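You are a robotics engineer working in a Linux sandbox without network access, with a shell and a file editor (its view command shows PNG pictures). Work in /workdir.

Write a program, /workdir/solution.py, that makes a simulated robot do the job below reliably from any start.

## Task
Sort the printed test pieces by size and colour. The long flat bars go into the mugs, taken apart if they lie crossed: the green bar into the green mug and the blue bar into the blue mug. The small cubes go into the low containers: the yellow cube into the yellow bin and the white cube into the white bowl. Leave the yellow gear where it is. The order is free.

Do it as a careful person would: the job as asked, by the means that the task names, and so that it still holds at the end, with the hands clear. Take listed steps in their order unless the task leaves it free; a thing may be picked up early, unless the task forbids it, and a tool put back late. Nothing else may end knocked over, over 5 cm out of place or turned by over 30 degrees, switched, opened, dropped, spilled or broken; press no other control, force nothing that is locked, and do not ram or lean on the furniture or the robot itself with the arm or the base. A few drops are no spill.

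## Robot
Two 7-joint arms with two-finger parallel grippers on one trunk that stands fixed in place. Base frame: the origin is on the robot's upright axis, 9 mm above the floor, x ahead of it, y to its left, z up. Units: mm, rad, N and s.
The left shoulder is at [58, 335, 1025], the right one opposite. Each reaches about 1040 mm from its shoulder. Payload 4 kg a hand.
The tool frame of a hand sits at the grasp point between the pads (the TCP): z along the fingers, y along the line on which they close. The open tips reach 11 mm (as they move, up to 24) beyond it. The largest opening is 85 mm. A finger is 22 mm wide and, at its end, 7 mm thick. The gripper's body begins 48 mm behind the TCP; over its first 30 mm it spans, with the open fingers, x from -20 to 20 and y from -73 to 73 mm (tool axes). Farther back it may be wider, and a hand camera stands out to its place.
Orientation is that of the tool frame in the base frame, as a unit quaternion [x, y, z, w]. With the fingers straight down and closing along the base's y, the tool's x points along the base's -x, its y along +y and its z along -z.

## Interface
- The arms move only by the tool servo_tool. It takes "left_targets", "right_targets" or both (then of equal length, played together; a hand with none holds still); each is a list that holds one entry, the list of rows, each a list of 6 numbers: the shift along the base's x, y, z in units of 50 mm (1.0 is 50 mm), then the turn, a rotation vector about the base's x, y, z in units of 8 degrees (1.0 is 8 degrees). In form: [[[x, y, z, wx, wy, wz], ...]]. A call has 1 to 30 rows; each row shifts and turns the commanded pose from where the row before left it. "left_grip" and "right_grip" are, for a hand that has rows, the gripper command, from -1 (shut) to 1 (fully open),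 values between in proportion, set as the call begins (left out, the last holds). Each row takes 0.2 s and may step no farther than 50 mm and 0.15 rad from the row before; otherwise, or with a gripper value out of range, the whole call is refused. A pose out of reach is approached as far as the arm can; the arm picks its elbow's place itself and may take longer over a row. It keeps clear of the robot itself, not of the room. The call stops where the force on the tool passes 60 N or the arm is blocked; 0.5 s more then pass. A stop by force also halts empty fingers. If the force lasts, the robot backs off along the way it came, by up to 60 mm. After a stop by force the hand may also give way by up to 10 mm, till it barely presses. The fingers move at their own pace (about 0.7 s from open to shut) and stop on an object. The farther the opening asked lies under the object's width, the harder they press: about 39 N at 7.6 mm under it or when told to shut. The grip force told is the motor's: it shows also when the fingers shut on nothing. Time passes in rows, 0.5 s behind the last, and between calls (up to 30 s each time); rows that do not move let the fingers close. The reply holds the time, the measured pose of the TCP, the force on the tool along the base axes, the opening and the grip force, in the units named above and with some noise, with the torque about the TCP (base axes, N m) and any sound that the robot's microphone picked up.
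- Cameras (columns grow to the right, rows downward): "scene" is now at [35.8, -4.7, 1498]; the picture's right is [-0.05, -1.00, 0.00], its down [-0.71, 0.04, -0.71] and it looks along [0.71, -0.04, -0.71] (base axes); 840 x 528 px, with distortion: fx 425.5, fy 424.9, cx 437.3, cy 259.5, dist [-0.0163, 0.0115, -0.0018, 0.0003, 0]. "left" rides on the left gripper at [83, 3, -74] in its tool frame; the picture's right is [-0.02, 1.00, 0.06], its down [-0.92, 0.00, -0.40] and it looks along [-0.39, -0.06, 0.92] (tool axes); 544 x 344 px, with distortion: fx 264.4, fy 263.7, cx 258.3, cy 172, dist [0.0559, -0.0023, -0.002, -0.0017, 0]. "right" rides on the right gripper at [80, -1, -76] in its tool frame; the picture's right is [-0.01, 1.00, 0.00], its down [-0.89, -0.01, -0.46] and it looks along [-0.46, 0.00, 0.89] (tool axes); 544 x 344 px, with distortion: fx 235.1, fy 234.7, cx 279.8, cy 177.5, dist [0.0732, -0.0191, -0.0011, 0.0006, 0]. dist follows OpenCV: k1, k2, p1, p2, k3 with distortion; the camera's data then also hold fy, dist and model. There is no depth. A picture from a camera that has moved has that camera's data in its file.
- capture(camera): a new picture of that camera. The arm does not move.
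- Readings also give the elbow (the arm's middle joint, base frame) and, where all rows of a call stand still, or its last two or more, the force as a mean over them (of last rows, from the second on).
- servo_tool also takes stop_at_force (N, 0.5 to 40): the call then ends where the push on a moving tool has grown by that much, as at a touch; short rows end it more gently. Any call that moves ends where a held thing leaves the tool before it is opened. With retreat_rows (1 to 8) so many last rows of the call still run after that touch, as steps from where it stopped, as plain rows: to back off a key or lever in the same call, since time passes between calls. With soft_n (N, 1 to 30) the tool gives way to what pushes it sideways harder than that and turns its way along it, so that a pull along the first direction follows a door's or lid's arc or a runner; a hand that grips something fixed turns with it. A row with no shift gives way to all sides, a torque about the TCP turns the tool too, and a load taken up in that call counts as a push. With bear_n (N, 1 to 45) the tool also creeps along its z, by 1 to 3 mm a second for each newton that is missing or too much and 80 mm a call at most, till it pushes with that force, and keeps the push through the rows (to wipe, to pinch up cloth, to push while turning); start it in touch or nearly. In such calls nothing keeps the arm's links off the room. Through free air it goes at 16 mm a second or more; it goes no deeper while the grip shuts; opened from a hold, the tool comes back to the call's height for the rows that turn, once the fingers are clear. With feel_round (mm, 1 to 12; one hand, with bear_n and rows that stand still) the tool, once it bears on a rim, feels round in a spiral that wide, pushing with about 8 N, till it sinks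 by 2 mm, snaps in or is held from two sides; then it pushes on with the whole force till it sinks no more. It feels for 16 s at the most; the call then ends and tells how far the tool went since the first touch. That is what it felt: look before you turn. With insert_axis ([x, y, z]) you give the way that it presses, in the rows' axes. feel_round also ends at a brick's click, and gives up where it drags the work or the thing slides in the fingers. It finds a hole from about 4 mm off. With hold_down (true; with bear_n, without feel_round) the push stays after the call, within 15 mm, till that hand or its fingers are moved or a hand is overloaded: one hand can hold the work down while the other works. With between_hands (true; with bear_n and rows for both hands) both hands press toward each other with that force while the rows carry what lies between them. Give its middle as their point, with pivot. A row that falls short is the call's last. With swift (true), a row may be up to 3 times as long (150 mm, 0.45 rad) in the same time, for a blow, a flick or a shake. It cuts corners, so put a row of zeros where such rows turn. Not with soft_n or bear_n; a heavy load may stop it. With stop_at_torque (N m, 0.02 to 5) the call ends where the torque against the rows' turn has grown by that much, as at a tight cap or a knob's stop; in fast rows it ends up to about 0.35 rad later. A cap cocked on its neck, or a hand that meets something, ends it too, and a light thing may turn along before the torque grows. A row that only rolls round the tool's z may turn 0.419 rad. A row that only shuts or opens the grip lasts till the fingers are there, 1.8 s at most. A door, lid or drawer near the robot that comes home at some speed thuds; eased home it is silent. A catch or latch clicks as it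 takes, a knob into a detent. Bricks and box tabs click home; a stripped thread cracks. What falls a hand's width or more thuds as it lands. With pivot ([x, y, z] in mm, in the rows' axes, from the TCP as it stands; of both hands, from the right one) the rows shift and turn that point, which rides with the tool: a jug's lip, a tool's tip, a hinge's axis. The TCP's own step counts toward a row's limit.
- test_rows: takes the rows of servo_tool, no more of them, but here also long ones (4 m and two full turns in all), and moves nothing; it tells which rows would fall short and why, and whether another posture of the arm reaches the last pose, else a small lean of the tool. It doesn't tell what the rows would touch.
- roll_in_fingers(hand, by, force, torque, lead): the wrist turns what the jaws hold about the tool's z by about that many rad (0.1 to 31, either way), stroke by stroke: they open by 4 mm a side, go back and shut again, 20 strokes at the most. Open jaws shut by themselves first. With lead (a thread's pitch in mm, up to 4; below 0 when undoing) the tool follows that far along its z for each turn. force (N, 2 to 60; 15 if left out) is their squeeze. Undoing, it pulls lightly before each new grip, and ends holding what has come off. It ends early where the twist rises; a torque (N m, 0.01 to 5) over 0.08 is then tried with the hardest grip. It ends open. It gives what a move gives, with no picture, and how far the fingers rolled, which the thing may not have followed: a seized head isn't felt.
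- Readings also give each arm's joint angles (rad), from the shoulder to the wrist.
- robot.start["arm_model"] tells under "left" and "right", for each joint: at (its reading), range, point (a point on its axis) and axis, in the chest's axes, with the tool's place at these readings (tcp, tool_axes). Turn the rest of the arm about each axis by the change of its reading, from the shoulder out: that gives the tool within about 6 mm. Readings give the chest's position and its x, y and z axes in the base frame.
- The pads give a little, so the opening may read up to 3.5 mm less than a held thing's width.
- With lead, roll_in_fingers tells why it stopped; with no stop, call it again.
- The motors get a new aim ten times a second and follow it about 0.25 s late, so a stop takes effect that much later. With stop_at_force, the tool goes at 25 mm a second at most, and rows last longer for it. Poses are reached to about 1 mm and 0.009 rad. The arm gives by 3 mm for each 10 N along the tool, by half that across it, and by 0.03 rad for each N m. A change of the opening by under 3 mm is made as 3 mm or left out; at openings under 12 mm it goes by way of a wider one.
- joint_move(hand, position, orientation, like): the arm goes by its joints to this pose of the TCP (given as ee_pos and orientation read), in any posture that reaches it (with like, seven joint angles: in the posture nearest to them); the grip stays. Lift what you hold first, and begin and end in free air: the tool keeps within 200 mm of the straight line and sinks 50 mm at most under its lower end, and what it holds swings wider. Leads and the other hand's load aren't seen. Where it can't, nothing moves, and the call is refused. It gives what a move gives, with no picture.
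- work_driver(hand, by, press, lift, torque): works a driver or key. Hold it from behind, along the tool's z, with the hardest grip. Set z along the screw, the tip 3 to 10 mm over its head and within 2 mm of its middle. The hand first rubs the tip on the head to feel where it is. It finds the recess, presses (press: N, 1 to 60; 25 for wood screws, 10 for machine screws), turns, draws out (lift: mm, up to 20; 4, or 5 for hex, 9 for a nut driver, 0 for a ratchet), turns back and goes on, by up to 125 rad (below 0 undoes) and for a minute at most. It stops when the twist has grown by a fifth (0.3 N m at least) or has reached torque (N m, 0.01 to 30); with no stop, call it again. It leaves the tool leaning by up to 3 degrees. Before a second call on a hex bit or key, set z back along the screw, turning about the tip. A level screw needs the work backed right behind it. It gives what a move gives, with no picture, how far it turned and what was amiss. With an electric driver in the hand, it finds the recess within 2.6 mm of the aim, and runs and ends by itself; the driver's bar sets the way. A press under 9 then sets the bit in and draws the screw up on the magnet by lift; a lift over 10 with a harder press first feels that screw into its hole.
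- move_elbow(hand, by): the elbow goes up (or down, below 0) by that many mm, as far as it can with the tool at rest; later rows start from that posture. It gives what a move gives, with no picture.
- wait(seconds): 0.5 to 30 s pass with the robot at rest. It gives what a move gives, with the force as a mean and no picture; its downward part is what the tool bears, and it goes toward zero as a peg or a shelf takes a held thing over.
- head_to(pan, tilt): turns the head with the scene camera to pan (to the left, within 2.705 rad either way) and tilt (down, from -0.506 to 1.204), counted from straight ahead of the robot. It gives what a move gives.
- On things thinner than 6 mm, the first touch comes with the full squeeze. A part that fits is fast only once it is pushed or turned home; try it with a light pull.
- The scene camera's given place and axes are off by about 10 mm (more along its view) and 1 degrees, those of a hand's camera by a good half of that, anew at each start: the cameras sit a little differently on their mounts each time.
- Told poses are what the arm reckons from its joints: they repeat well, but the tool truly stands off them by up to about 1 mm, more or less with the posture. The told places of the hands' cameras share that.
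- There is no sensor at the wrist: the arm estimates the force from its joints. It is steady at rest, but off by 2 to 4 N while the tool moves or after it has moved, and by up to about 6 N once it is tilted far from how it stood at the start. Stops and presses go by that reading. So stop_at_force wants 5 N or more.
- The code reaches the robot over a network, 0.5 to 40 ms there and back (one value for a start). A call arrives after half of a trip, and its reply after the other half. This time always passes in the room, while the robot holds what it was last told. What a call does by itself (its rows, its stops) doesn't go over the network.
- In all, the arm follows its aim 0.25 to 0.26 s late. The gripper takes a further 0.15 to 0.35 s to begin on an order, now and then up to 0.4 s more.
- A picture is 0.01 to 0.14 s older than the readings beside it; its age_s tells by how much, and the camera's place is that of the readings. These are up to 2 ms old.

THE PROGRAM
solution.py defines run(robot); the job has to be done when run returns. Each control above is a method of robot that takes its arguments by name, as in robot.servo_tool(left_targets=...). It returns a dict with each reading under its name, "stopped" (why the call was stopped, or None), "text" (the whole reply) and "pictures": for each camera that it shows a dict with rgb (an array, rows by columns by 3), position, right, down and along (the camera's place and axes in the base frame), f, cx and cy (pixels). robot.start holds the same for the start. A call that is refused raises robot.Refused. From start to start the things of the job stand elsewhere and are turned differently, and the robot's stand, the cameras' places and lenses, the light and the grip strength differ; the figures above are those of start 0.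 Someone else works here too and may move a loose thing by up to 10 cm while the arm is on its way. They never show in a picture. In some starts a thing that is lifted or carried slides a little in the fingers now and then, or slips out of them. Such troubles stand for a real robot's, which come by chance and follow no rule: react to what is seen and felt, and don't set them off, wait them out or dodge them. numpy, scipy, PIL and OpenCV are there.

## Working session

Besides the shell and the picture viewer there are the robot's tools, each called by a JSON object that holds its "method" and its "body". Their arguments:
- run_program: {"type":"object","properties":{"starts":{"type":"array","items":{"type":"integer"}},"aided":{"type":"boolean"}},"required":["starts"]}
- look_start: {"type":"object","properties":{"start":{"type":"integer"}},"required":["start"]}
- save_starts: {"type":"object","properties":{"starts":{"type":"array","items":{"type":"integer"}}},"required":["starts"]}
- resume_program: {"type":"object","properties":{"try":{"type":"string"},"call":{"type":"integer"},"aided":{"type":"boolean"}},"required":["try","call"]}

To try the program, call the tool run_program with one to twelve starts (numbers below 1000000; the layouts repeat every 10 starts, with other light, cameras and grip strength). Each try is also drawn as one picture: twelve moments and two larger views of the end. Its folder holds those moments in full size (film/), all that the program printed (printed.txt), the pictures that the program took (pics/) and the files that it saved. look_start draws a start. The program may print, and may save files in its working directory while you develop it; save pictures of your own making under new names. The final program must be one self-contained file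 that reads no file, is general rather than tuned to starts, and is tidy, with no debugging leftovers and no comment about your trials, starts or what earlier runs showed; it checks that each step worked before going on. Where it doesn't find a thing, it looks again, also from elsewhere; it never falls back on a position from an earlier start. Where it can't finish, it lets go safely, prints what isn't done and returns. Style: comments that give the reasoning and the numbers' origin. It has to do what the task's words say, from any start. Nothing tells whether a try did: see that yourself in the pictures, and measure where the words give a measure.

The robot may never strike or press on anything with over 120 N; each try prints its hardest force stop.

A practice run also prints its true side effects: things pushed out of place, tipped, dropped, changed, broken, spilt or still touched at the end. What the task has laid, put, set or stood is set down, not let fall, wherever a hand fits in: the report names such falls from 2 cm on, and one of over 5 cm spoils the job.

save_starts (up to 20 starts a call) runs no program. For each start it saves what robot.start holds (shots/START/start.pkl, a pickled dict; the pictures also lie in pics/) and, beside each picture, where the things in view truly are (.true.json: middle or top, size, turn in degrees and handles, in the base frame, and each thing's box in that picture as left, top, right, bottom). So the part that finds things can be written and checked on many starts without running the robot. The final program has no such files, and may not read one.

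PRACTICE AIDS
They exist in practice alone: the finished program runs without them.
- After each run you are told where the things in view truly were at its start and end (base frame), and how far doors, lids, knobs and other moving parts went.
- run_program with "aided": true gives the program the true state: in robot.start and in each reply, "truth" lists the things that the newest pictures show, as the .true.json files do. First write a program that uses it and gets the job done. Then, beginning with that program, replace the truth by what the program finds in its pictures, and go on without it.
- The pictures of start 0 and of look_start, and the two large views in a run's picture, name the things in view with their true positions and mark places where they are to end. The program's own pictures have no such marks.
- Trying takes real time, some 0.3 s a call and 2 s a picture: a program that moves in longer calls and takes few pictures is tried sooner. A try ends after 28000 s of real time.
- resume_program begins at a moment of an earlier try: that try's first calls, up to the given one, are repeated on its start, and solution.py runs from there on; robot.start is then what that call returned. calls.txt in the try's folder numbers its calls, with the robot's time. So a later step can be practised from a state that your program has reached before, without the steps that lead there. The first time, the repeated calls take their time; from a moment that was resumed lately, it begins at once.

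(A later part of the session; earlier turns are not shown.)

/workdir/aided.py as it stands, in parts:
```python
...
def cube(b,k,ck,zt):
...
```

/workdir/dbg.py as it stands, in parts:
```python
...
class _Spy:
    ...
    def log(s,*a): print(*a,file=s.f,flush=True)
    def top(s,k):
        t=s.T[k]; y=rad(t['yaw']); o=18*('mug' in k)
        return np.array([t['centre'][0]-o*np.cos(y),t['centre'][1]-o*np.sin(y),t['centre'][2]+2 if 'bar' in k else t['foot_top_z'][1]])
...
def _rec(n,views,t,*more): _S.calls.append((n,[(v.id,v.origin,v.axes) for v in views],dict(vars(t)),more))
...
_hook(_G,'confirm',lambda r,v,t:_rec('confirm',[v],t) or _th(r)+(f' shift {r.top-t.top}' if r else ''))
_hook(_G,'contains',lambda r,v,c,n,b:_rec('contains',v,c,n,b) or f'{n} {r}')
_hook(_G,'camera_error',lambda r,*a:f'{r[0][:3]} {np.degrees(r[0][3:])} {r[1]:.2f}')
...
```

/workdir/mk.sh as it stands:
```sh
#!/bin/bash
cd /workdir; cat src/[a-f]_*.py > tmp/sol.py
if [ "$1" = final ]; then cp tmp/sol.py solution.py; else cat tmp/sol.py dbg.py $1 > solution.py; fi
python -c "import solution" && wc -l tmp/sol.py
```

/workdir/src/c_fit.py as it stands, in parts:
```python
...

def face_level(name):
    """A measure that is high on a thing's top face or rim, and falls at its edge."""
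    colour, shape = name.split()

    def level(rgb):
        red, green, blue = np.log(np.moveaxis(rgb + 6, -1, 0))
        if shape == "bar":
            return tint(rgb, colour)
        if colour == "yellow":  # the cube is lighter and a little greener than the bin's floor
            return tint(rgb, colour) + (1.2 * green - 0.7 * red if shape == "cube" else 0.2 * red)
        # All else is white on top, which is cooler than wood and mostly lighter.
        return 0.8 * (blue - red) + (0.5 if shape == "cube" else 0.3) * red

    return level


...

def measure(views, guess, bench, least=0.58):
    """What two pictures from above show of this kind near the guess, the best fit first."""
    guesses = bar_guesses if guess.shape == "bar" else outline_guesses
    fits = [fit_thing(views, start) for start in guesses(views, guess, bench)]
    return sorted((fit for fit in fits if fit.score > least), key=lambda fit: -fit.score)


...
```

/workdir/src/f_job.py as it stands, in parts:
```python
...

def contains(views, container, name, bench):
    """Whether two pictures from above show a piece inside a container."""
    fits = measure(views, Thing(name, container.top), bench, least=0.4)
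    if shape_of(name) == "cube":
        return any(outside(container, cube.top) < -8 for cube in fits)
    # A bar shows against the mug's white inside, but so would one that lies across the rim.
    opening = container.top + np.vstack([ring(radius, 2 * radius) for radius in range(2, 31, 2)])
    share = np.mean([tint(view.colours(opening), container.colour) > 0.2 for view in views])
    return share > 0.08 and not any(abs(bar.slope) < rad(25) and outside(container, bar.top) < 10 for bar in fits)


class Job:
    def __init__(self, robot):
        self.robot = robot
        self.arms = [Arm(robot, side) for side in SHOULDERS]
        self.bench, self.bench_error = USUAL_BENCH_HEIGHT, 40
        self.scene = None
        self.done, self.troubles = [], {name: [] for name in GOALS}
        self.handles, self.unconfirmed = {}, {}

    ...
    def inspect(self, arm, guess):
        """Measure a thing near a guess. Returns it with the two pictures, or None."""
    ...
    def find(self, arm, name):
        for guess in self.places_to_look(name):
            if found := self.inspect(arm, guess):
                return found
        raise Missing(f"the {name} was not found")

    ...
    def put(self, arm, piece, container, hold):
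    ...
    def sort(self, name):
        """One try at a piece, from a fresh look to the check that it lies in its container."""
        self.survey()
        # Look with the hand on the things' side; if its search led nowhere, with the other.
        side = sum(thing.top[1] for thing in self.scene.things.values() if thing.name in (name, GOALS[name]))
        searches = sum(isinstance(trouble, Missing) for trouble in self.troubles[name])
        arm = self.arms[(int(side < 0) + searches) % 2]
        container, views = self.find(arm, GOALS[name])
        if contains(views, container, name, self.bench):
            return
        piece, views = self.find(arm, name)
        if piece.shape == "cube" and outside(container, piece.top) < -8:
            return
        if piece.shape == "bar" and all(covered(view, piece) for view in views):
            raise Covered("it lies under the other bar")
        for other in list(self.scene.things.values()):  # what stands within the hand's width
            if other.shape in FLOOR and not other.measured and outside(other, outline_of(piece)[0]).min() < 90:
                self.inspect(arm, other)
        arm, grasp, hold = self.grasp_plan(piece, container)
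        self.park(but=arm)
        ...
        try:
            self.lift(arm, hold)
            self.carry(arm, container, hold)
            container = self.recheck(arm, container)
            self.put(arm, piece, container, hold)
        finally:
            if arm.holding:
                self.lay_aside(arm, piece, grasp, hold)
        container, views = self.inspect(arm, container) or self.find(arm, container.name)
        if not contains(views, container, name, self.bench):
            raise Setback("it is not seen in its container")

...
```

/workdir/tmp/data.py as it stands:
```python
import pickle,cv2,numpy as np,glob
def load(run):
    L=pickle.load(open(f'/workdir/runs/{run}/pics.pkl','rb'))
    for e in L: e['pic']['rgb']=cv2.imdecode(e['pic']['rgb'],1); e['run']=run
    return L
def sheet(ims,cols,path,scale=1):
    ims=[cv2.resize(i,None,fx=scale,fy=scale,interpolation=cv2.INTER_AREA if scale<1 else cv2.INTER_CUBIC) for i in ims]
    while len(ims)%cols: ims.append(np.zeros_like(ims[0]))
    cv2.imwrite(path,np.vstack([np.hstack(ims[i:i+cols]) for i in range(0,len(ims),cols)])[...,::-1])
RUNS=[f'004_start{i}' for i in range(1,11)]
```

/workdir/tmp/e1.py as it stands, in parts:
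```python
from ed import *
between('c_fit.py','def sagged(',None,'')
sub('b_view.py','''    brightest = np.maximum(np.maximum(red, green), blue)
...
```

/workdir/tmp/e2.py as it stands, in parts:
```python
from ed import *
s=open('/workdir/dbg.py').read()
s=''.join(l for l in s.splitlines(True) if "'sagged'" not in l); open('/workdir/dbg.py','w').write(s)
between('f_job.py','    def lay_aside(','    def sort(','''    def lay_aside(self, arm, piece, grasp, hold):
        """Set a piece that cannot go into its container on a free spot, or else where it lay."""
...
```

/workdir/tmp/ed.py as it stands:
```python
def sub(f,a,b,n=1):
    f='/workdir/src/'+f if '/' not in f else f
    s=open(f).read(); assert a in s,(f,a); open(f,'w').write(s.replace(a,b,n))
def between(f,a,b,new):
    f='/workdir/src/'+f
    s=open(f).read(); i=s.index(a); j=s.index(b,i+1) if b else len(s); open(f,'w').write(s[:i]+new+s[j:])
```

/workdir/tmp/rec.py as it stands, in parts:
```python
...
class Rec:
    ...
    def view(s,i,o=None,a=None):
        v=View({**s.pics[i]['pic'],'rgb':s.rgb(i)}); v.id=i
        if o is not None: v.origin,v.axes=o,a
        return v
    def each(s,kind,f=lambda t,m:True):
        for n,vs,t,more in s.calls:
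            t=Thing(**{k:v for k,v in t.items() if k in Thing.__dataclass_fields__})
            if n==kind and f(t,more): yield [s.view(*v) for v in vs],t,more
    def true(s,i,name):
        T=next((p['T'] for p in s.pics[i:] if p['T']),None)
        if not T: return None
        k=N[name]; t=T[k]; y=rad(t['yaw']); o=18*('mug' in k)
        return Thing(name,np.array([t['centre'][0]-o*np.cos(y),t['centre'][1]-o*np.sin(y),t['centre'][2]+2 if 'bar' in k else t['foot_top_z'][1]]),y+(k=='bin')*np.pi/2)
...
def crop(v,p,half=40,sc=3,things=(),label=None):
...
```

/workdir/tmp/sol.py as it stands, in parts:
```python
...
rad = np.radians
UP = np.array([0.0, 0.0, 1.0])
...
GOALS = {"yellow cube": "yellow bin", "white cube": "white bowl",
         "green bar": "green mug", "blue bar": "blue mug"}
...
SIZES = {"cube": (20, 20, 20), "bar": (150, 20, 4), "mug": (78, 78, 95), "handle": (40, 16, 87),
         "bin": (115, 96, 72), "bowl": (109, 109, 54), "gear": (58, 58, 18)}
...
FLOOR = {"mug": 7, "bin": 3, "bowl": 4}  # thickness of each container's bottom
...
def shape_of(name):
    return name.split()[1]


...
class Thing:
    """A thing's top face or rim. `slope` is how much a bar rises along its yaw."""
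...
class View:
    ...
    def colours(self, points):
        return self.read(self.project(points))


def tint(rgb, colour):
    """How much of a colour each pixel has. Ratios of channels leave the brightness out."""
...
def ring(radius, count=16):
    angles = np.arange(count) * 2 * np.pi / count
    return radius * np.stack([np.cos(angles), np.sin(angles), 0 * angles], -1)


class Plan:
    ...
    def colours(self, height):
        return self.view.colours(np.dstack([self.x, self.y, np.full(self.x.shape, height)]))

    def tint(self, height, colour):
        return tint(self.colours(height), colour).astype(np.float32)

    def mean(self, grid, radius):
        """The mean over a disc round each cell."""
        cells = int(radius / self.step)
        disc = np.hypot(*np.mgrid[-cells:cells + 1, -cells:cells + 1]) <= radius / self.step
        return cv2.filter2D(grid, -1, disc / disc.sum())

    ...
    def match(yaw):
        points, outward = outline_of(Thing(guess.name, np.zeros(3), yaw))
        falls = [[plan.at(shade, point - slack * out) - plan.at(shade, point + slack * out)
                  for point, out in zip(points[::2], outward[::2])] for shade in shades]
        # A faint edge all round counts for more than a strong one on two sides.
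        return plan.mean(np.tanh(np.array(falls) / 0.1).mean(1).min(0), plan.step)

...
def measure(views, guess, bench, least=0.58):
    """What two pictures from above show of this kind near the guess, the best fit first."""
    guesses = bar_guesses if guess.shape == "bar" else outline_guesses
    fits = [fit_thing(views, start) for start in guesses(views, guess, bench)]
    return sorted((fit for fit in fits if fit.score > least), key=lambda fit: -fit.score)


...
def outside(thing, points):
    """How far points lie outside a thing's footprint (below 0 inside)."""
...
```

{"method": "run_program", "body": {"starts": [21,27,32,33], "aided": true}}

```text
start 21: the program ran to its end; ended at 566 s after 320 calls; force stops 0; side effects: none; picture: runs/009_start21/film.png
truly, at the start (base frame, mm): test bar middle [631.0, 202.0, 758.0], turned -94.0 degrees; mug middle [805.0, 251.0, 799.0], turned -34.0 degrees; test bar middle [631.0, 202.0, 754.0], turned -44.0 degrees; mug middle [834.0, 65.0, 799.0], turned 115.0 degrees; test cube middle [737.0, 36.0, 762.0], turned -180.0 degrees; parts bin middle [844.0, -99.0, 787.0], turned -30.0 degrees; test cube middle [676.0, 28.0, 762.0], turned -175.0 degrees; rice bowl middle [604.0, -155.0, 779.0], turned 38.0 degrees; printed gear middle [593.0, 385.0, 761.0], turned -94.0 degrees
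truly, at the end (base frame, mm): test bar middle [807.0, 259.0, 827.0], turned -4.0 degrees; mug middle [805.0, 251.0, 799.0], turned -34.0 degrees; test bar middle [855.0, 44.0, 821.0], turned 156.0 degrees; mug middle [834.0, 65.0, 799.0], turned 115.0 degrees; test cube middle [737.0, 36.0, 762.0], turned -180.0 degrees; parts bin middle [844.0, -99.0, 787.0], turned -30.0 degrees; test cube middle [603.0, -154.0, 766.0], turned 108.0 degrees; rice bowl middle [604.0, -155.0, 779.0], turned 38.0 degrees; printed gear middle [593.0, 385.0, 761.0], turned -94.0 degrees
truly, parts that move: mailer box lid turns from 0 (shut) to 150 (open) degrees: 118 at the start, 109.6 to 118 on the way, 118 at the end
Setback with the white cube: the white bowl is no longer seen where it was.
Setback with the green bar: it slipped out of the fingers.
Setback with the green bar: the green mug is no longer seen where it was.
Setback with the green bar: it is not seen in its container.
Setback with the green bar: the green bar was not found.
Setback with the blue bar: the blue mug is no longer seen where it was.
The yellow cube is in the yellow bin.
The white cube is in the white bowl.
The green bar is in the green mug.
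The blue bar is in the blue mug.

start 27: the program ran to its end; ended at 615 s after 306 calls; force stops 0; side effects: none; picture: runs/009_start27/film.png
truly, at the start (base frame, mm): test bar middle [661.0, 175.0, 749.0], turned -89.0 degrees; mug middle [772.0, 179.0, 791.0], turned -84.0 degrees; test bar middle [661.0, 175.0, 745.0], turned -39.0 degrees; mug middle [909.0, 55.0, 791.0], turned 49.0 degrees; test cube middle [585.0, -6.0, 753.0], turned 145.0 degrees; parts bin middle [806.0, -114.0, 779.0], turned -72.0 degrees; test cube middle [588.0, -52.0, 753.0], turned -110.0 degrees; rice bowl middle [644.0, -136.0, 770.0], turned -5.0 degrees
truly, at the end (base frame, mm): test bar middle [781.0, 204.0, 812.0], turned -149.0 degrees; mug middle [772.0, 179.0, 791.0], turned -84.0 degrees; test bar middle [910.0, 37.0, 812.0], turned 164.0 degrees; mug middle [909.0, 55.0, 791.0], turned 49.0 degrees; test cube middle [826.0, -129.0, 756.0], turned -37.0 degrees; parts bin middle [806.0, -114.0, 779.0], turned -72.0 degrees; test cube middle [644.0, -136.0, 757.0], turned -161.0 degrees; rice bowl middle [644.0, -136.0, 770.0], turned -5.0 degrees; printed gear middle [609.0, 354.0, 752.0], turned -89.0 degrees
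truly, parts that move: mailer box lid turns from 0 (shut) to 150 (open) degrees: 118 at the start, 109.6 to 118 on the way, 118 at the end
Setback with the yellow cube: the yellow cube is no longer seen where it was.
Setback with the yellow cube: the yellow bin is no longer seen where it was.
Setback with the white cube: the white bowl is no longer seen where it was.
Setback with the green bar: the green mug is no longer seen where it was.
Setback with the blue bar: the blue mug is no longer seen where it was.
The yellow cube is in the yellow bin.
The white cube is in the white bowl.
The green bar is in the green mug.
The blue bar is in the blue mug.

start 32: the program ran to its end; ended at 609 s after 306 calls; force stops 0; side effects: none; picture: runs/009_start32/film.png
truly, at the start (base frame, mm): test bar middle [707.0, 103.0, 764.0], turned -93.0 degrees; mug middle [851.0, 122.0, 806.0], turned -177.0 degrees; test bar middle [707.0, 103.0, 760.0], turned -43.0 degrees; mug middle [876.0, -8.0, 806.0], turned 160.0 degrees; test cube middle [746.0, 28.0, 768.0], turned 162.0 degrees; parts bin middle [893.0, -157.0, 796.0], turned 61.0 degrees; test cube middle [538.0, -202.0, 768.0], turned 151.0 degrees; rice bowl middle [671.0, -125.0, 784.0], turned 98.0 degrees; printed gear middle [668.0, 286.0, 767.0], turned -93.0 degrees
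truly, at the end (base frame, mm): test bar middle [882.0, 118.0, 827.0], turned 169.0 degrees; mug middle [851.0, 122.0, 806.0], turned -177.0 degrees; test bar middle [905.0, -19.0, 827.0], turned -27.0 degrees; mug middle [876.0, -8.0, 806.0], turned 160.0 degrees; parts bin middle [893.0, -157.0, 796.0], turned 61.0 degrees; test cube middle [671.0, -125.0, 772.0], turned 19.0 degrees; rice bowl middle [671.0, -125.0, 784.0], turned 98.0 degrees
truly, parts that move: mailer box lid turns from 0 (shut) to 150 (open) degrees: 110.4 at the start, 110.4 to 110.4 on the way, 110.4 at the end; near end flap turns from 0 (shut) to 170 (open) degrees: 100 at the start, 100 to 100 on the way, 100 at the end
Setback with the yellow cube: the yellow bin is no longer seen where it was.
Setback with the yellow cube: the yellow cube is no longer seen where it was.
Setback with the white cube: the white bowl is no longer seen where it was.
Setback with the green bar: the green mug is no longer seen where it was.
Setback with the blue bar: the blue mug is no longer seen where it was.
The yellow cube is in the yellow bin.
The white cube is in the white bowl.
The green bar is in the green mug.
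The blue bar is in the blue mug.

start 33: the program ran to its end; ended at 598 s after 309 calls; force stops 0; side effects: none; picture: runs/009_start33/film.png
truly, at the start (base frame, mm): test bar middle [658.0, 211.0, 748.0], turned -84.0 degrees; mug middle [807.0, 300.0, 789.0], turned -150.0 degrees; test bar middle [658.0, 211.0, 744.0], turned -34.0 degrees; mug middle [849.0, 102.0, 789.0], turned 82.0 degrees; test cube middle [680.0, 100.0, 752.0], turned 16.0 degrees; parts bin middle [853.0, -65.0, 779.0], turned 88.0 degrees; test cube middle [523.0, 180.0, 752.0], turned 13.0 degrees; rice bowl middle [605.0, -42.0, 769.0], turned -155.0 degrees; printed gear middle [588.0, 384.0, 752.0], turned -84.0 degrees; boxed spool middle [741.0, 473.0, 845.0], turned -76.0 degrees; boxed spool middle [741.0, 473.0, 776.0], turned -78.0 degrees
truly, at the end (base frame, mm): test bar middle [834.0, 316.0, 811.0], turned 29.0 degrees; mug middle [807.0, 300.0, 789.0], turned -150.0 degrees; test bar middle [860.0, 80.0, 811.0], turned -21.0 degrees; mug middle [849.0, 102.0, 789.0], turned 82.0 degrees; parts bin middle [852.0, -64.0, 779.0], turned 87.0 degrees; test cube middle [604.0, -42.0, 756.0], turned -62.0 degrees; rice bowl middle [605.0, -42.0, 769.0], turned -155.0 degrees; printed gear middle [588.0, 384.0, 752.0], turned -84.0 degrees
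truly, parts that move: mailer box lid turns from 0 (shut) to 150 (open) degrees: 118 at the start, 110.3 to 118 on the way, 118 at the end
Setback with the yellow cube: the yellow bin is no longer seen where it was.
Setback with the yellow cube: the yellow cube is no longer seen where it was.
Setback with the white cube: the white bowl is no longer seen where it was.
Setback with the green bar: the green mug is no longer seen where it was.
Setback with the blue bar: the blue mug is no longer seen where it was.
The yellow cube is in the yellow bin.
The white cube is in the white bowl.
The green bar is in the green mug.
The blue bar is in the blue mug.
```

```bash
cd /workdir && grep -n "=====\|PRINT\|CONTAINS\|MEASURE.*cube" runs/009_start21/log.txt | cut -c1-200 | head -70; cat tmp/t_cont.py
```

```text
5:===== yellow cube
16:MEASURE yellow cube [844.1 -97.7 821.6] -> 3 yellow cube [806.2 -97.5 758.2] yaw 51 sl -0 20.0x20.5 sc 0.42 ERR [  69.2 -133.5  -13.8] -39 [0.7s]
17:CONTAINS yellow cube True [0.7s]
19:===== white cube
28:MEASURE white cube [ 603.5 -154.2  806. ] -> 2 white cube [ 513.  -234.   752.3] yaw 87 sl -0 20.5x20.0 sc 0.42 ERR [-163.  -262.   -19.7] -8 [0.6s]
29:CONTAINS white cube False [0.6s]
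34:MEASURE white cube [678.5  25.8 769.6] -> 3 white cube [675.6  28.6 772.2] yaw 6 sl 0 20.6x20.6 sc 0.89 ERR [-0.4  0.6  0.2] 1 [0.6s]
67:PRINT Setback with the white cube: the white bowl is no longer seen where it was.
68:===== white cube
79:MEASURE white cube [ 603.4 -154.   806. ] -> 0 None [0.7s]
80:CONTAINS white cube False [0.7s]
85:MEASURE white cube [573.4   2.  772.1] -> 3 white cube [569.8   1.2 771.1] yaw 33 sl 0 20.8x20.5 sc 0.95 ERR [-0.2  0.2 -0.9] -0 [0.6s]
126:MEASURE white cube [ 603.4 -154.1  805.5] -> 3 white cube [ 603.1 -152.8  774.1] yaw 18 sl 0 20.0x20.4 sc 0.70 ERR [ 0.1  1.2 -1.9] -0 [0.7s]
127:CONTAINS white cube True [0.7s]
129:===== green bar
142:CONTAINS green bar False [0.2s]
170:PRINT Setback with the green bar: it slipped out of the fingers.
171:===== green bar
185:CONTAINS green bar False [0.2s]
226:PRINT Setback with the green bar: the green mug is no longer seen where it was.
227:===== green bar
241:CONTAINS green bar False [0.2s]
301:CONTAINS green bar False [0.2s]
302:PRINT Setback with the green bar: it is not seen in its container.
303:===== green bar
315:CONTAINS green bar False [0.2s]
422:PRINT Setback with the green bar: the green bar was not found.
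423:===== blue bar
434:CONTAINS blue bar False [0.2s]
472:PRINT Setback with the blue bar: the blue mug is no longer seen where it was.
473:===== blue bar
485:CONTAINS blue bar False [0.2s]
534:CONTAINS blue bar True [0.2s]
536:===== green bar
546:CONTAINS green bar True [0.2s]
548:===== yellow cube
557:MEASURE yellow cube [842.8 -96.7 820.5] -> 4 yellow cube [806.4 -97.2 758.5] yaw 51 sl -0 20.1x20.3 sc 0.48 ERR [  69.4 -133.2  -13.5] -39 [0.7s]
558:CONTAINS yellow cube True [0.7s]
560:===== white cube
569:MEASURE white cube [ 603.4 -154.2  805.4] -> 5 white cube [ 603.3 -152.9  773.6] yaw 18 sl 0 19.8x20.4 sc 0.80 ERR [ 0.3  1.1 -2.4] 0 [0.6s]
570:CONTAINS white cube True [0.6s]
572:===== blue bar
583:CONTAINS blue bar True [0.2s]
586:PRINT The yellow cube is in the yellow bin.
587:PRINT The white cube is in the white bowl.
588:PRINT The green bar is in the green mug.
589:PRINT The blue bar is in the blue mug.
from rec import *
ims=[];n=0
for r in recs(*sys.argv[1:]):
    seen=set(); c=0
    for V,g,m in r.each('measure',lambda t,m:t.shape in FLOOR):
        t=r.true(V[0].id,g.name); d=np.linalg.norm((t.top-g.top)[:2])
        if d>70: continue
        n+=1
        G=list(container_guesses(V,g,*m)); F=[fit_thing(V,s) for s in G]; f=max(F,key=lambda f:f.score); ft=fit_thing(V,t)
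        if (f.score<0.65 or np.abs(f.top-t.top).max()>4) and (c:=c+1)<5: print(r.run,V[0].id,g.name,'d %.0f'%d,'guess err',[round(np.linalg.norm((s.top-t.top)[:2])) for s in G[::6 if g.shape=='bin' else 1]],round(f.score,2),f.top-t.top,round(f.length),'| from true',round(ft.score,2),ft.top-t.top,round(ft.length))
        if f.score<0.55 and g.name not in seen: seen.add(g.name); ims+=[crop(v,t.top,90,1.6,[],label=f'{r.run[-2:]} {v.id}') for v in V]
print(n)
if ims: sheet(ims,4,'a.png')
```

```bash
cd /workdir/tmp && sed -n 280,316p ../runs/009_start21/log.txt | cut -c1-200; cat > v1.py <<'E'
from rec import *
r=Rec('009_start21')
ims=[]
L=list(r.each('contains'))
for V,c,(n,b) in L:
    if n=='yellow cube' and not ims:
        f=measure(V,Thing(n,c.top),b,least=0.4)
        ims+=[crop(v,c.top-30*UP,65,2.4,f[:1],label=str(v.id)) for v in V]
g=[x for x in L if x[2][0]=='green bar']
for V,c,(n,b) in (g[3],g[5]):
    ims+=[crop(v,c.top,65,2.4,label=str(v.id)) for v in V]
    opening = c.top + np.vstack([ring(radius, 2 * radius) for radius in range(2, 31, 2)])
    print([np.mean(tint(view.colours(opening), c.colour) > 0.2) for view in V], measure(V,Thing(n,c.top),b,least=0.4))
sheet(ims,3,'o.png')
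E
python v1.py; grep -n "def sheet" -A8 data.py
```

```text
CHEAPEST 0.0 [815.1 259.1 891.3] -6 65 [0.0s]
   servo l 278.3 7  [ 828.2  258.1 1034.7] [-5. 65.] F [-3.2, -0.8, -2.1] w 3.9 [-0.2  0.7 -0.4  1.6 -0.6 -0.3  0.8]  
      * gbar [822.0, 258.0, 965.0] -5.0 90 [891.0, 1040.0] in tool [-65.9   0.4  23.6]
   servo l 284.0 26 {'stop_at_force': 8} [814.6 259.4 910.5] [-6. 65.] F [-1.2, -1.9, -2.7] w 3.9 [-0.2  0.9 -0.5  1.7 -0.3 -0.6  0.6]  
      * gbar [809.0, 260.0, 841.0] -5.0 90 [767.0, 916.0] in tool [-65.4  -0.2  24.2]
   servo l 286.1 14 {'stop_at_force': 5.5} [814.8 259.5 903. ] [-6. 65.] F [-2.7, -0.9, 0.5] w 3.9 [-0.2  0.9 -0.5  1.7 -0.3 -0.6  0.6]  STOP stopped in row 8 (left hand): the force on the tool change
      * gbar [809.0, 260.0, 834.0] -5.0 90 [759.0, 908.0] in tool [-65.   -0.1  23.8]
   servo l 287.0 1  [814.8 259.2 904.8] [-6. 65.] F [-3.3, -0.9, -0.7] w 3.9 [-0.2  0.9 -0.5  1.7 -0.3 -0.6  0.6]  
   servo l 288.3 1 {'left_grip': -0.1} [814.8 259.2 904.9] [-6. 65.] F [-3.1, -1.5, -0.4] w 38.1 [-0.2  0.9 -0.5  1.7 -0.3 -0.6  0.6]  
      * gbar [807.0, 259.0, 827.0] -4.0 86 [759.0, 895.0] in tool [-73.9   1.3  25.7]
   servo l 290.0 6  [751.1 266.1 963.5] [-6. 65.] F [-1.7, -1.8, -1.3] w 38.1 [-0.3  0.7 -0.6  1.9 -0.3 -0.6  0.6]  
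   servo l 291.3 1 {'left_grip': 1.0} [751.1 265.  963.1] [-6. 65.] F [-1.5, -1.1, -0.8] w 85.2 [-0.3  0.7 -0.6  1.9 -0.3 -0.6  0.6]  
   servo l 293.7 9  [730.4 298.3 920.7] [-6. 26.] F [-0.2, 0.3, 0.7] w 85.2 [ 0.3  0.7  0.4  1.4 -0.5  0.7  0.4]  
  pic 41 left
CAMERA_ERROR [1.7 2.9 8.3] [-0.   0.   0.2] 0.92 [0.5s]
   servo l 295.6 4  [724.1 235.9 921.2] [-6. 26.] F [0.1, 0.6, -0.8] w 85.2 [ 0.4  0.7  0.4  1.4 -0.5  0.6  0.3]  
  pic 42 left
CAMERA_ERROR [1.7 2.8 8.6] [-0.   0.   0.2] 0.84 [0.5s]
MEASURE green mug [792.1 261.4 848.4] -> 1 green mug [791.6 261.4 847.5] yaw 0 sl 0 77.5x79.2 sc 0.97 ERR [1.5 0.4 0.5] 34 [0.2s]
NOTE_BENCH 752.5 6 -> 751.5 [0.0s]
MEASURE green bar [791.6 261.4 847.5] -> 0 None [0.2s]
CONTAINS green bar False [0.2s]
PRINT Setback with the green bar: it is not seen in its container.
===== green bar
   servo l 300.1 14  [ 327.2  449.  1079.3] [-30.   0.] F [0.1, 1.1, -0.7] w 85.2 [ 0.1 -0.1  0.5  1.8  0.   1.4  0.9]  
  pic 43 scene
   servo l 304.4 16  [747.  297.5 920.5] [-6. 26.] F [-0.5, 1.2, -0.9] w 85.2 [ 0.3  0.7  0.5  1.4 -0.5  0.7  0.5]  
  pic 44 left
CAMERA_ERROR [2.  3.  8.5] [-0.   0.   0.1] 0.85 [0.6s]
   servo l 306.4 4  [740.5 235.2 920.9] [-6. 26.] F [-0.8, 0.3, 0.4] w 85.2 [ 0.4  0.7  0.5  1.4 -0.5  0.7  0.3]  
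  pic 45 left
CAMERA_ERROR [1.9 3.  8.3] [-0.   0.   0.1] 0.80 [0.6s]
MEASURE green mug [808.8 261.  846.5] -> 1 green mug [791.5 261.5 847.5] yaw -0 sl 0 77.4x78.8 sc 0.95 ERR [1.4 0.4 0.5] 34 [0.2s]
NOTE_BENCH 752.5 6 -> 751.5 [0.0s]
MEASURE green bar [791.5 261.5 847.5] -> 0 None [0.2s]
CONTAINS green bar False [0.2s]
   servo l 309.5 8  [878.1 345.2 921.6] [-2. 26.] F [-0.3, 1.0, -1.0] w 85.2 [ 0.1  1.1  0.5  0.6 -0.5  1.1  0.2]  
[np.float64(0.05416666666666667), np.float64(0.052083333333333336)] []
[np.float64(0.07083333333333333), np.float64(0.09166666666666666)] []
6:def sheet(ims,cols,path,scale=1):
7-    ims=[cv2.resize(i,None,fx=scale,fy=scale,interpolation=cv2.INTER_AREA if scale<1 else cv2.INTER_CUBIC) for i in ims]
8-    while len(ims)%cols: ims.append(np.zeros_like(ims[0]))
9-    cv2.imwrite(path,np.vstack([np.hstack(ims[i:i+cols]) for i in range(0,len(ims),cols)])[...,::-1])
10-RUNS=[f'004_start{i}' for i in range(1,11)]
```

View /workdir/tmp/o.png

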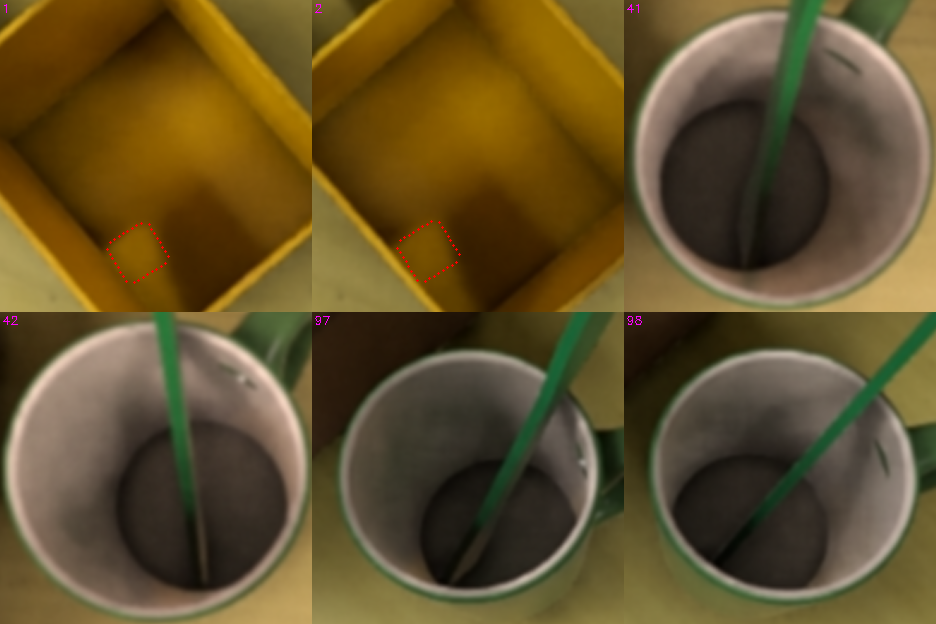

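```bash
cd /workdir/tmp && cat > t_in.py <<'E'
from rec import *
from multiprocessing import Pool
def one(run):
    r=Rec(run); out=[]
    for V,c,(n,b) in r.each('contains'):
        t=r.true(V[0].id,n)
        if t is None: continue
        inside=outside(c,t.top)<0
        if 'cube' in n:
            f=[x for x in measure(V,Thing(n,c.top),b,least=0.25) if outside(c,x.top)<-8]
            out.append((n,inside,r.run,V[0].id,[(round(x.score,2),round(x.top[2]-b),round(x.top[2]-c.top[2]+SIZES[c.shape][2]),round(np.linalg.norm((x.top-t.top)[:2]))) for x in f[:3]]))
        else:
            o=c.top + np.vstack([ring(radius, 2 * radius) for radius in range(2, 31, 2)])
            out.append((n,inside,r.run,V[0].id,[round(float(np.mean(tint(v.colours(o), c.colour) > 0.2)),3) for v in V]))
    return out
if __name__=='__main__':
    runs=[r for p in sys.argv[1:] for r in sorted(glob.glob('/workdir/runs/'+p)) if os.path.exists(r+'/rec.pkl')]
    R=sum(Pool(4).map(one,runs),[])
    for n in GOALS:
        for ins in (True,False):
            x=[a for a in R if a[0]==n and a[1]==ins]
            print(n,ins,len(x))
            if 'cube' in n: print('  ',sorted((a[4][0]+(a[2][2:3]+a[2][-3:],) if a[4] else (0,a[2])) for a in x if a[4] or ins))
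            else: print('  ',sorted(a[4] for a in x if max(a[4])>0 or ins))
E
nproc; OMP_NUM_THREADS=1 python t_in.py '007*' '008*' '009*'
```

```text
2
yellow cube True 40
   [(0, '007_start16'), (0.51, 23, 24, 3, '7t13'), (0.55, 21, 22, 1, '7t13'), (0.57, 24, 22, 2, '7t13'), (0.6, 21, 21, 3, '7t13'), (0.61, 27, 24, 1, '7t13'), (0.64, 21, 20, 2, '8t22'), (0.65, 22, 23, 1, '7t13'), (0.67, 23, 21, 3, '8t25'), (0.67, 24, 17, 2, '7t17'), (0.72, 25, 23, 2, '8t23'), (0.75, 21, 22, 1, '7t13'), (0.76, 24, 18, 0, '7t17'), (0.77, 25, 26, 1, '7t11'), (0.78, 19, 23, 2, '7t17'), (0.8, 23, 26, 1, '7t11'), (0.82, 21, 19, 3, '7t20'), (0.84, 23, 20, 0, '9t32'), (0.84, 23, 23, 2, '8t29'), (0.86, 20, 24, 1, '8t21'), (0.86, 22, 22, 2, '7t20'), (0.86, 22, 23, 1, '9t27'), (0.86, 23, 22, 1, '7t14'), (0.88, 22, 20, 0, '9t33'), (0.88, 23, 26, 1, '8t28'), (0.88, 24, 20, 1, '7t12'), (0.89, 23, 24, 0, '8t14'), (0.89, 26, 23, 0, '7t12'), (0.91, 21, 23, 2, '7t16'), (0.91, 22, 19, 2, '9t32'), (0.91, 23, 26, 0, '8t18'), (0.92, 23, 22, 0, '7t14'), (0.92, 25, 22, 2, '8t30'), (0.94, 23, 21, 2, '9t33'), (0.97, 21, 20, 2, '9t27'), (0.97, 21, 23, 3, '7t19'), (0.98, 21, 24, 1, '7t18'), (0.98, 23, 21, 0, '7t15'), (0.98, 23, 22, 1, '8t24'), (0.98, 24, 23, 2, '8t26')]
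yellow cube False 45
   [(0.25, 14, 14, 192, '9t32'), (0.25, 15, 15, 141, '7t11'), (0.25, 20, 20, 222, '9t27'), (0.27, 11, 9, 296, '9t32'), (0.27, 18, 19, 220, '8t27'), (0.27, 30, 29, 223, '8t27'), (0.28, 21, 21, 240, '7t18'), (0.3, 12, 12, 219, '9t27'), (0.31, 30, 31, 223, '8t27'), (0.39, 4, 4, 150, '8t21'), (0.42, 9, 9, 150, '9t21'), (0.48, 7, 10, 150, '9t21')]
white cube True 30
   [(0.67, 24, 24, 2, '8t29'), (0.68, 21, 23, 0, '9t32'), (0.68, 23, 24, 1, '9t27'), (0.7, 22, 23, 1, '9t21'), (0.7, 25, 24, 2, '9t33'), (0.72, 24, 23, 2, '8t25'), (0.73, 21, 20, 2, '8t23'), (0.74, 21, 25, 1, '7t19'), (0.76, 23, 25, 1, '8t22'), (0.76, 24, 25, 1, '7t15'), (0.77, 20, 21, 2, '7t20'), (0.77, 22, 20, 1, '8t14'), (0.77, 22, 24, 1, '9t27'), (0.78, 24, 22, 0, '7t14'), (0.8, 22, 22, 1, '9t21'), (0.8, 23, 22, 1, '9t33'), (0.8, 23, 23, 2, '7t11'), (0.8, 24, 21, 1, '8t24'), (0.8, 25, 28, 1, '9t32'), (0.82, 22, 23, 1, '8t28'), (0.82, 22, 23, 2, '8t27'), (0.83, 25, 27, 3, '8t26'), (0.84, 22, 22, 0, '7t13'), (0.85, 26, 27, 1, '7t12'), (0.87, 23, 23, 1, '8t18'), (0.9, 22, 26, 2, '7t17'), (0.91, 23, 20, 1, '8t30'), (0.91, 24, 23, 1, '8t21'), (0.93, 20, 21, 1, '7t18'), (0.93, 22, 23, 2, '7t16')]
white cube False 35
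   [(0.25, 45, 45, 185, '9t21'), (0.26, 46, 49, 156, '9t32'), (0.26, 49, 51, 109, '7t12'), (0.26, 53, 52, 240, '7t11'), (0.27, 48, 51, 109, '9t32'), (0.27, 52, 53, 109, '8t22')]
green bar True 30
   [[0.054, 0.052], [0.056, 0.05], [0.071, 0.092], [0.113, 0.15], [0.113, 0.163], [0.115, 0.133], [0.115, 0.167], [0.121, 0.135], [0.121, 0.144], [0.121, 0.167], [0.123, 0.138], [0.123, 0.152], [0.127, 0.123], [0.129, 0.115], [0.129, 0.14], [0.131, 0.171], [0.135, 0.127], [0.135, 0.152], [0.138, 0.127], [0.138, 0.16], [0.142, 0.117], [0.144, 0.154], [0.15, 0.148], [0.156, 0.148], [0.158, 0.148], [0.165, 0.173], [0.177, 0.181], [0.183, 0.169], [0.204, 0.2], [0.215, 0.217]]
green bar False 32
   []
blue bar True 24
   [[0.11, 0.119], [0.117, 0.113], [0.125, 0.131], [0.127, 0.14], [0.131, 0.129], [0.133, 0.131], [0.135, 0.15], [0.14, 0.135], [0.142, 0.16], [0.144, 0.129], [0.144, 0.135], [0.144, 0.142], [0.146, 0.146], [0.154, 0.156], [0.154, 0.167], [0.177, 0.158], [0.177, 0.163], [0.198, 0.2], [0.2, 0.196], [0.206, 0.196], [0.21, 0.19], [0.219, 0.217], [0.219, 0.217], [0.219, 0.223]]
blue bar False 37
   []
```

```bash
cd /workdir/tmp && cat > t_h.py <<'E'
import re,glob,numpy as np
H=[]
for f in sorted(glob.glob('/workdir/runs/00[789]*/log.txt')):
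    b=None
    for l in open(f):
        if l.startswith('NOTE_BENCH'): b=float(l.split()[4])
        m=re.match(r'MEASURE \w+ cube .*-> \d+ \w+ cube \[(.*?)\].* sc ([\d.]+) ERR \[(.*?)\]',l)
        if m and b:
            p=np.array(m.group(1).split(),float); e=np.array(m.group(3).split(),float)
            H.append((np.hypot(*e[:2])<8,round(p[2]-b,1),float(m.group(2)),f.split('/')[3]))
t=sorted(h[1] for h in H if h[0]); print(t[:10],t[-5:],len(t))
print(sorted(h[2] for h in H if h[0])[:20])
print([h[1:] for h in H if not h[0]])
E
python t_h.py
```

```text
[np.float64(11.8), np.float64(12.8), np.float64(15.3), np.float64(15.9), np.float64(16.4), np.float64(16.9), np.float64(17.0), np.float64(17.1), np.float64(17.3), np.float64(17.4)] [np.float64(25.6), np.float64(25.7), np.float64(27.8), np.float64(29.6), np.float64(35.3)] 148
[0.53, 0.54, 0.57, 0.59, 0.61, 0.62, 0.64, 0.67, 0.67, 0.68, 0.68, 0.7, 0.7, 0.72, 0.72, 0.73, 0.74, 0.76, 0.76, 0.76]
[(np.float64(24.5), 0.76, '007_start12'), (np.float64(26.3), 0.89, '007_start13'), (np.float64(-9.5), 0.59, '007_start13'), (np.float64(5.6), 0.55, '007_start14'), (np.float64(71.1), 0.56, '007_start14'), (np.float64(-3.8), 0.61, '007_start17'), (np.float64(-3.4), 0.51, '007_start17'), (np.float64(11.1), 0.58, '008_start18'), (np.float64(2.0), 0.41, '008_start21'), (np.float64(16.1), 0.48, '008_start26'), (np.float64(3.2), 0.51, '008_start27'), (np.float64(33.5), 0.51, '008_start27'), (np.float64(22.4), 0.55, '008_start27'), (np.float64(21.1), 0.53, '008_start27'), (np.float64(4.3), 0.55, '008_start27'), (np.float64(11.4), 0.54, '008_start27'), (np.float64(13.8), 0.52, '008_start27'), (np.float64(22.5), 0.55, '008_start27'), (np.float64(6.9), 0.5, '008_start27'), (np.float64(5.7), 0.5, '008_start27'), (np.float64(5.0), 0.54, '008_start27'),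 (np.float64(1.8), 0.5, '008_start28'), (np.float64(18.5), 0.41, '008_start29'), (np.float64(0.9), 0.42, '008_start30'), (np.float64(8.6), 0.42, '009_start21'), (np.float64(0.3), 0.42, '009_start21'), (np.float64(7.1), 0.48, '009_start21'), (np.float64(12.3), 0.56, '009_start27'), (np.float64(24.6), 0.51, '009_start27'), (np.float64(17.2), 0.43, '009_start27'), (np.float64(36.0), 0.66, '009_start27'), (np.float64(7.4), 0.45, '009_start32'), (np.float64(10.5), 0.44, '009_start33'), (np.float64(-1.0), 0.48, '009_start33')]
```

```bash
cd /workdir/tmp && cat > e3.py <<'E'
from ed import *
between('f_job.py','def contains(','class Job','''def rests_in(container, cube, bench):
    """Shadows on a container's floor can outline a square too, but not at a cube's height."""
    height = cube.top[2] - bench - FLOOR[container.shape]
    return outside(container, cube.top) < -8 and abs(height - SIZES["cube"][2]) < 8


def contains(views, container, name, bench, expected):
    """Whether two pictures from above show a piece inside a container."""
    # A cube shows faintly on its own colour; that will do only where it has been put.
    fits = measure(views, Thing(name, container.top), bench, least=0.4 if expected else GOOD_FIT)
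    if shape_of(name) == "cube":
        return any(rests_in(container, cube, bench) for cube in fits)
    # Even edge-on, a bar hides 5 % of the mug's white inside; but so would one across the rim.
    opening = container.top + np.vstack([ring(radius, 2 * radius) for radius in range(2, 31, 2)])
    share = np.min([np.mean(tint(view.colours(opening), container.colour) > 0.2) for view in views])
    return share > 0.025 and not any(abs(bar.slope) < rad(25) and outside(container, bar.top) < 10 for bar in fits)


''')
sub('c_fit.py','def measure(views, guess, bench, least=0.58):','def measure(views, guess, bench, least=GOOD_FIT):')
sub('c_fit.py','def face_level(name):','''GOOD_FIT = 0.58  # the share of an outline on edges; two sides of a square can be chance


def face_level(name):''')
sub('f_job.py','self.handles, self.unconfirmed = {}, {}','self.handles, self.unconfirmed, self.delivered = {}, {}, set()')
sub('f_job.py','        if contains(views, container, name, self.bench):\n','        if contains(views, container, name, self.bench, name in self.delivered):\n')
sub('f_job.py','if piece.shape == "cube" and outside(container, piece.top) < -8:','if piece.shape == "cube" and rests_in(container, piece, self.bench):')
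sub('f_job.py','''        container, views = self.inspect(arm, container) or self.find(arm, container.name)
        if not contains(views, container, name, self.bench):''','''        self.delivered.add(name)
        container, views = self.inspect(arm, container) or self.find(arm, container.name)
        if not contains(views, container, name, self.bench, True):''')
sub('/workdir/dbg.py',"lambda r,v,c,n,b:_rec('contains'","lambda r,v,c,n,b,e:_rec('contains'")
E
python e3.py && cd .. && ./mk.sh
```

```text
1223 tmp/sol.py
```

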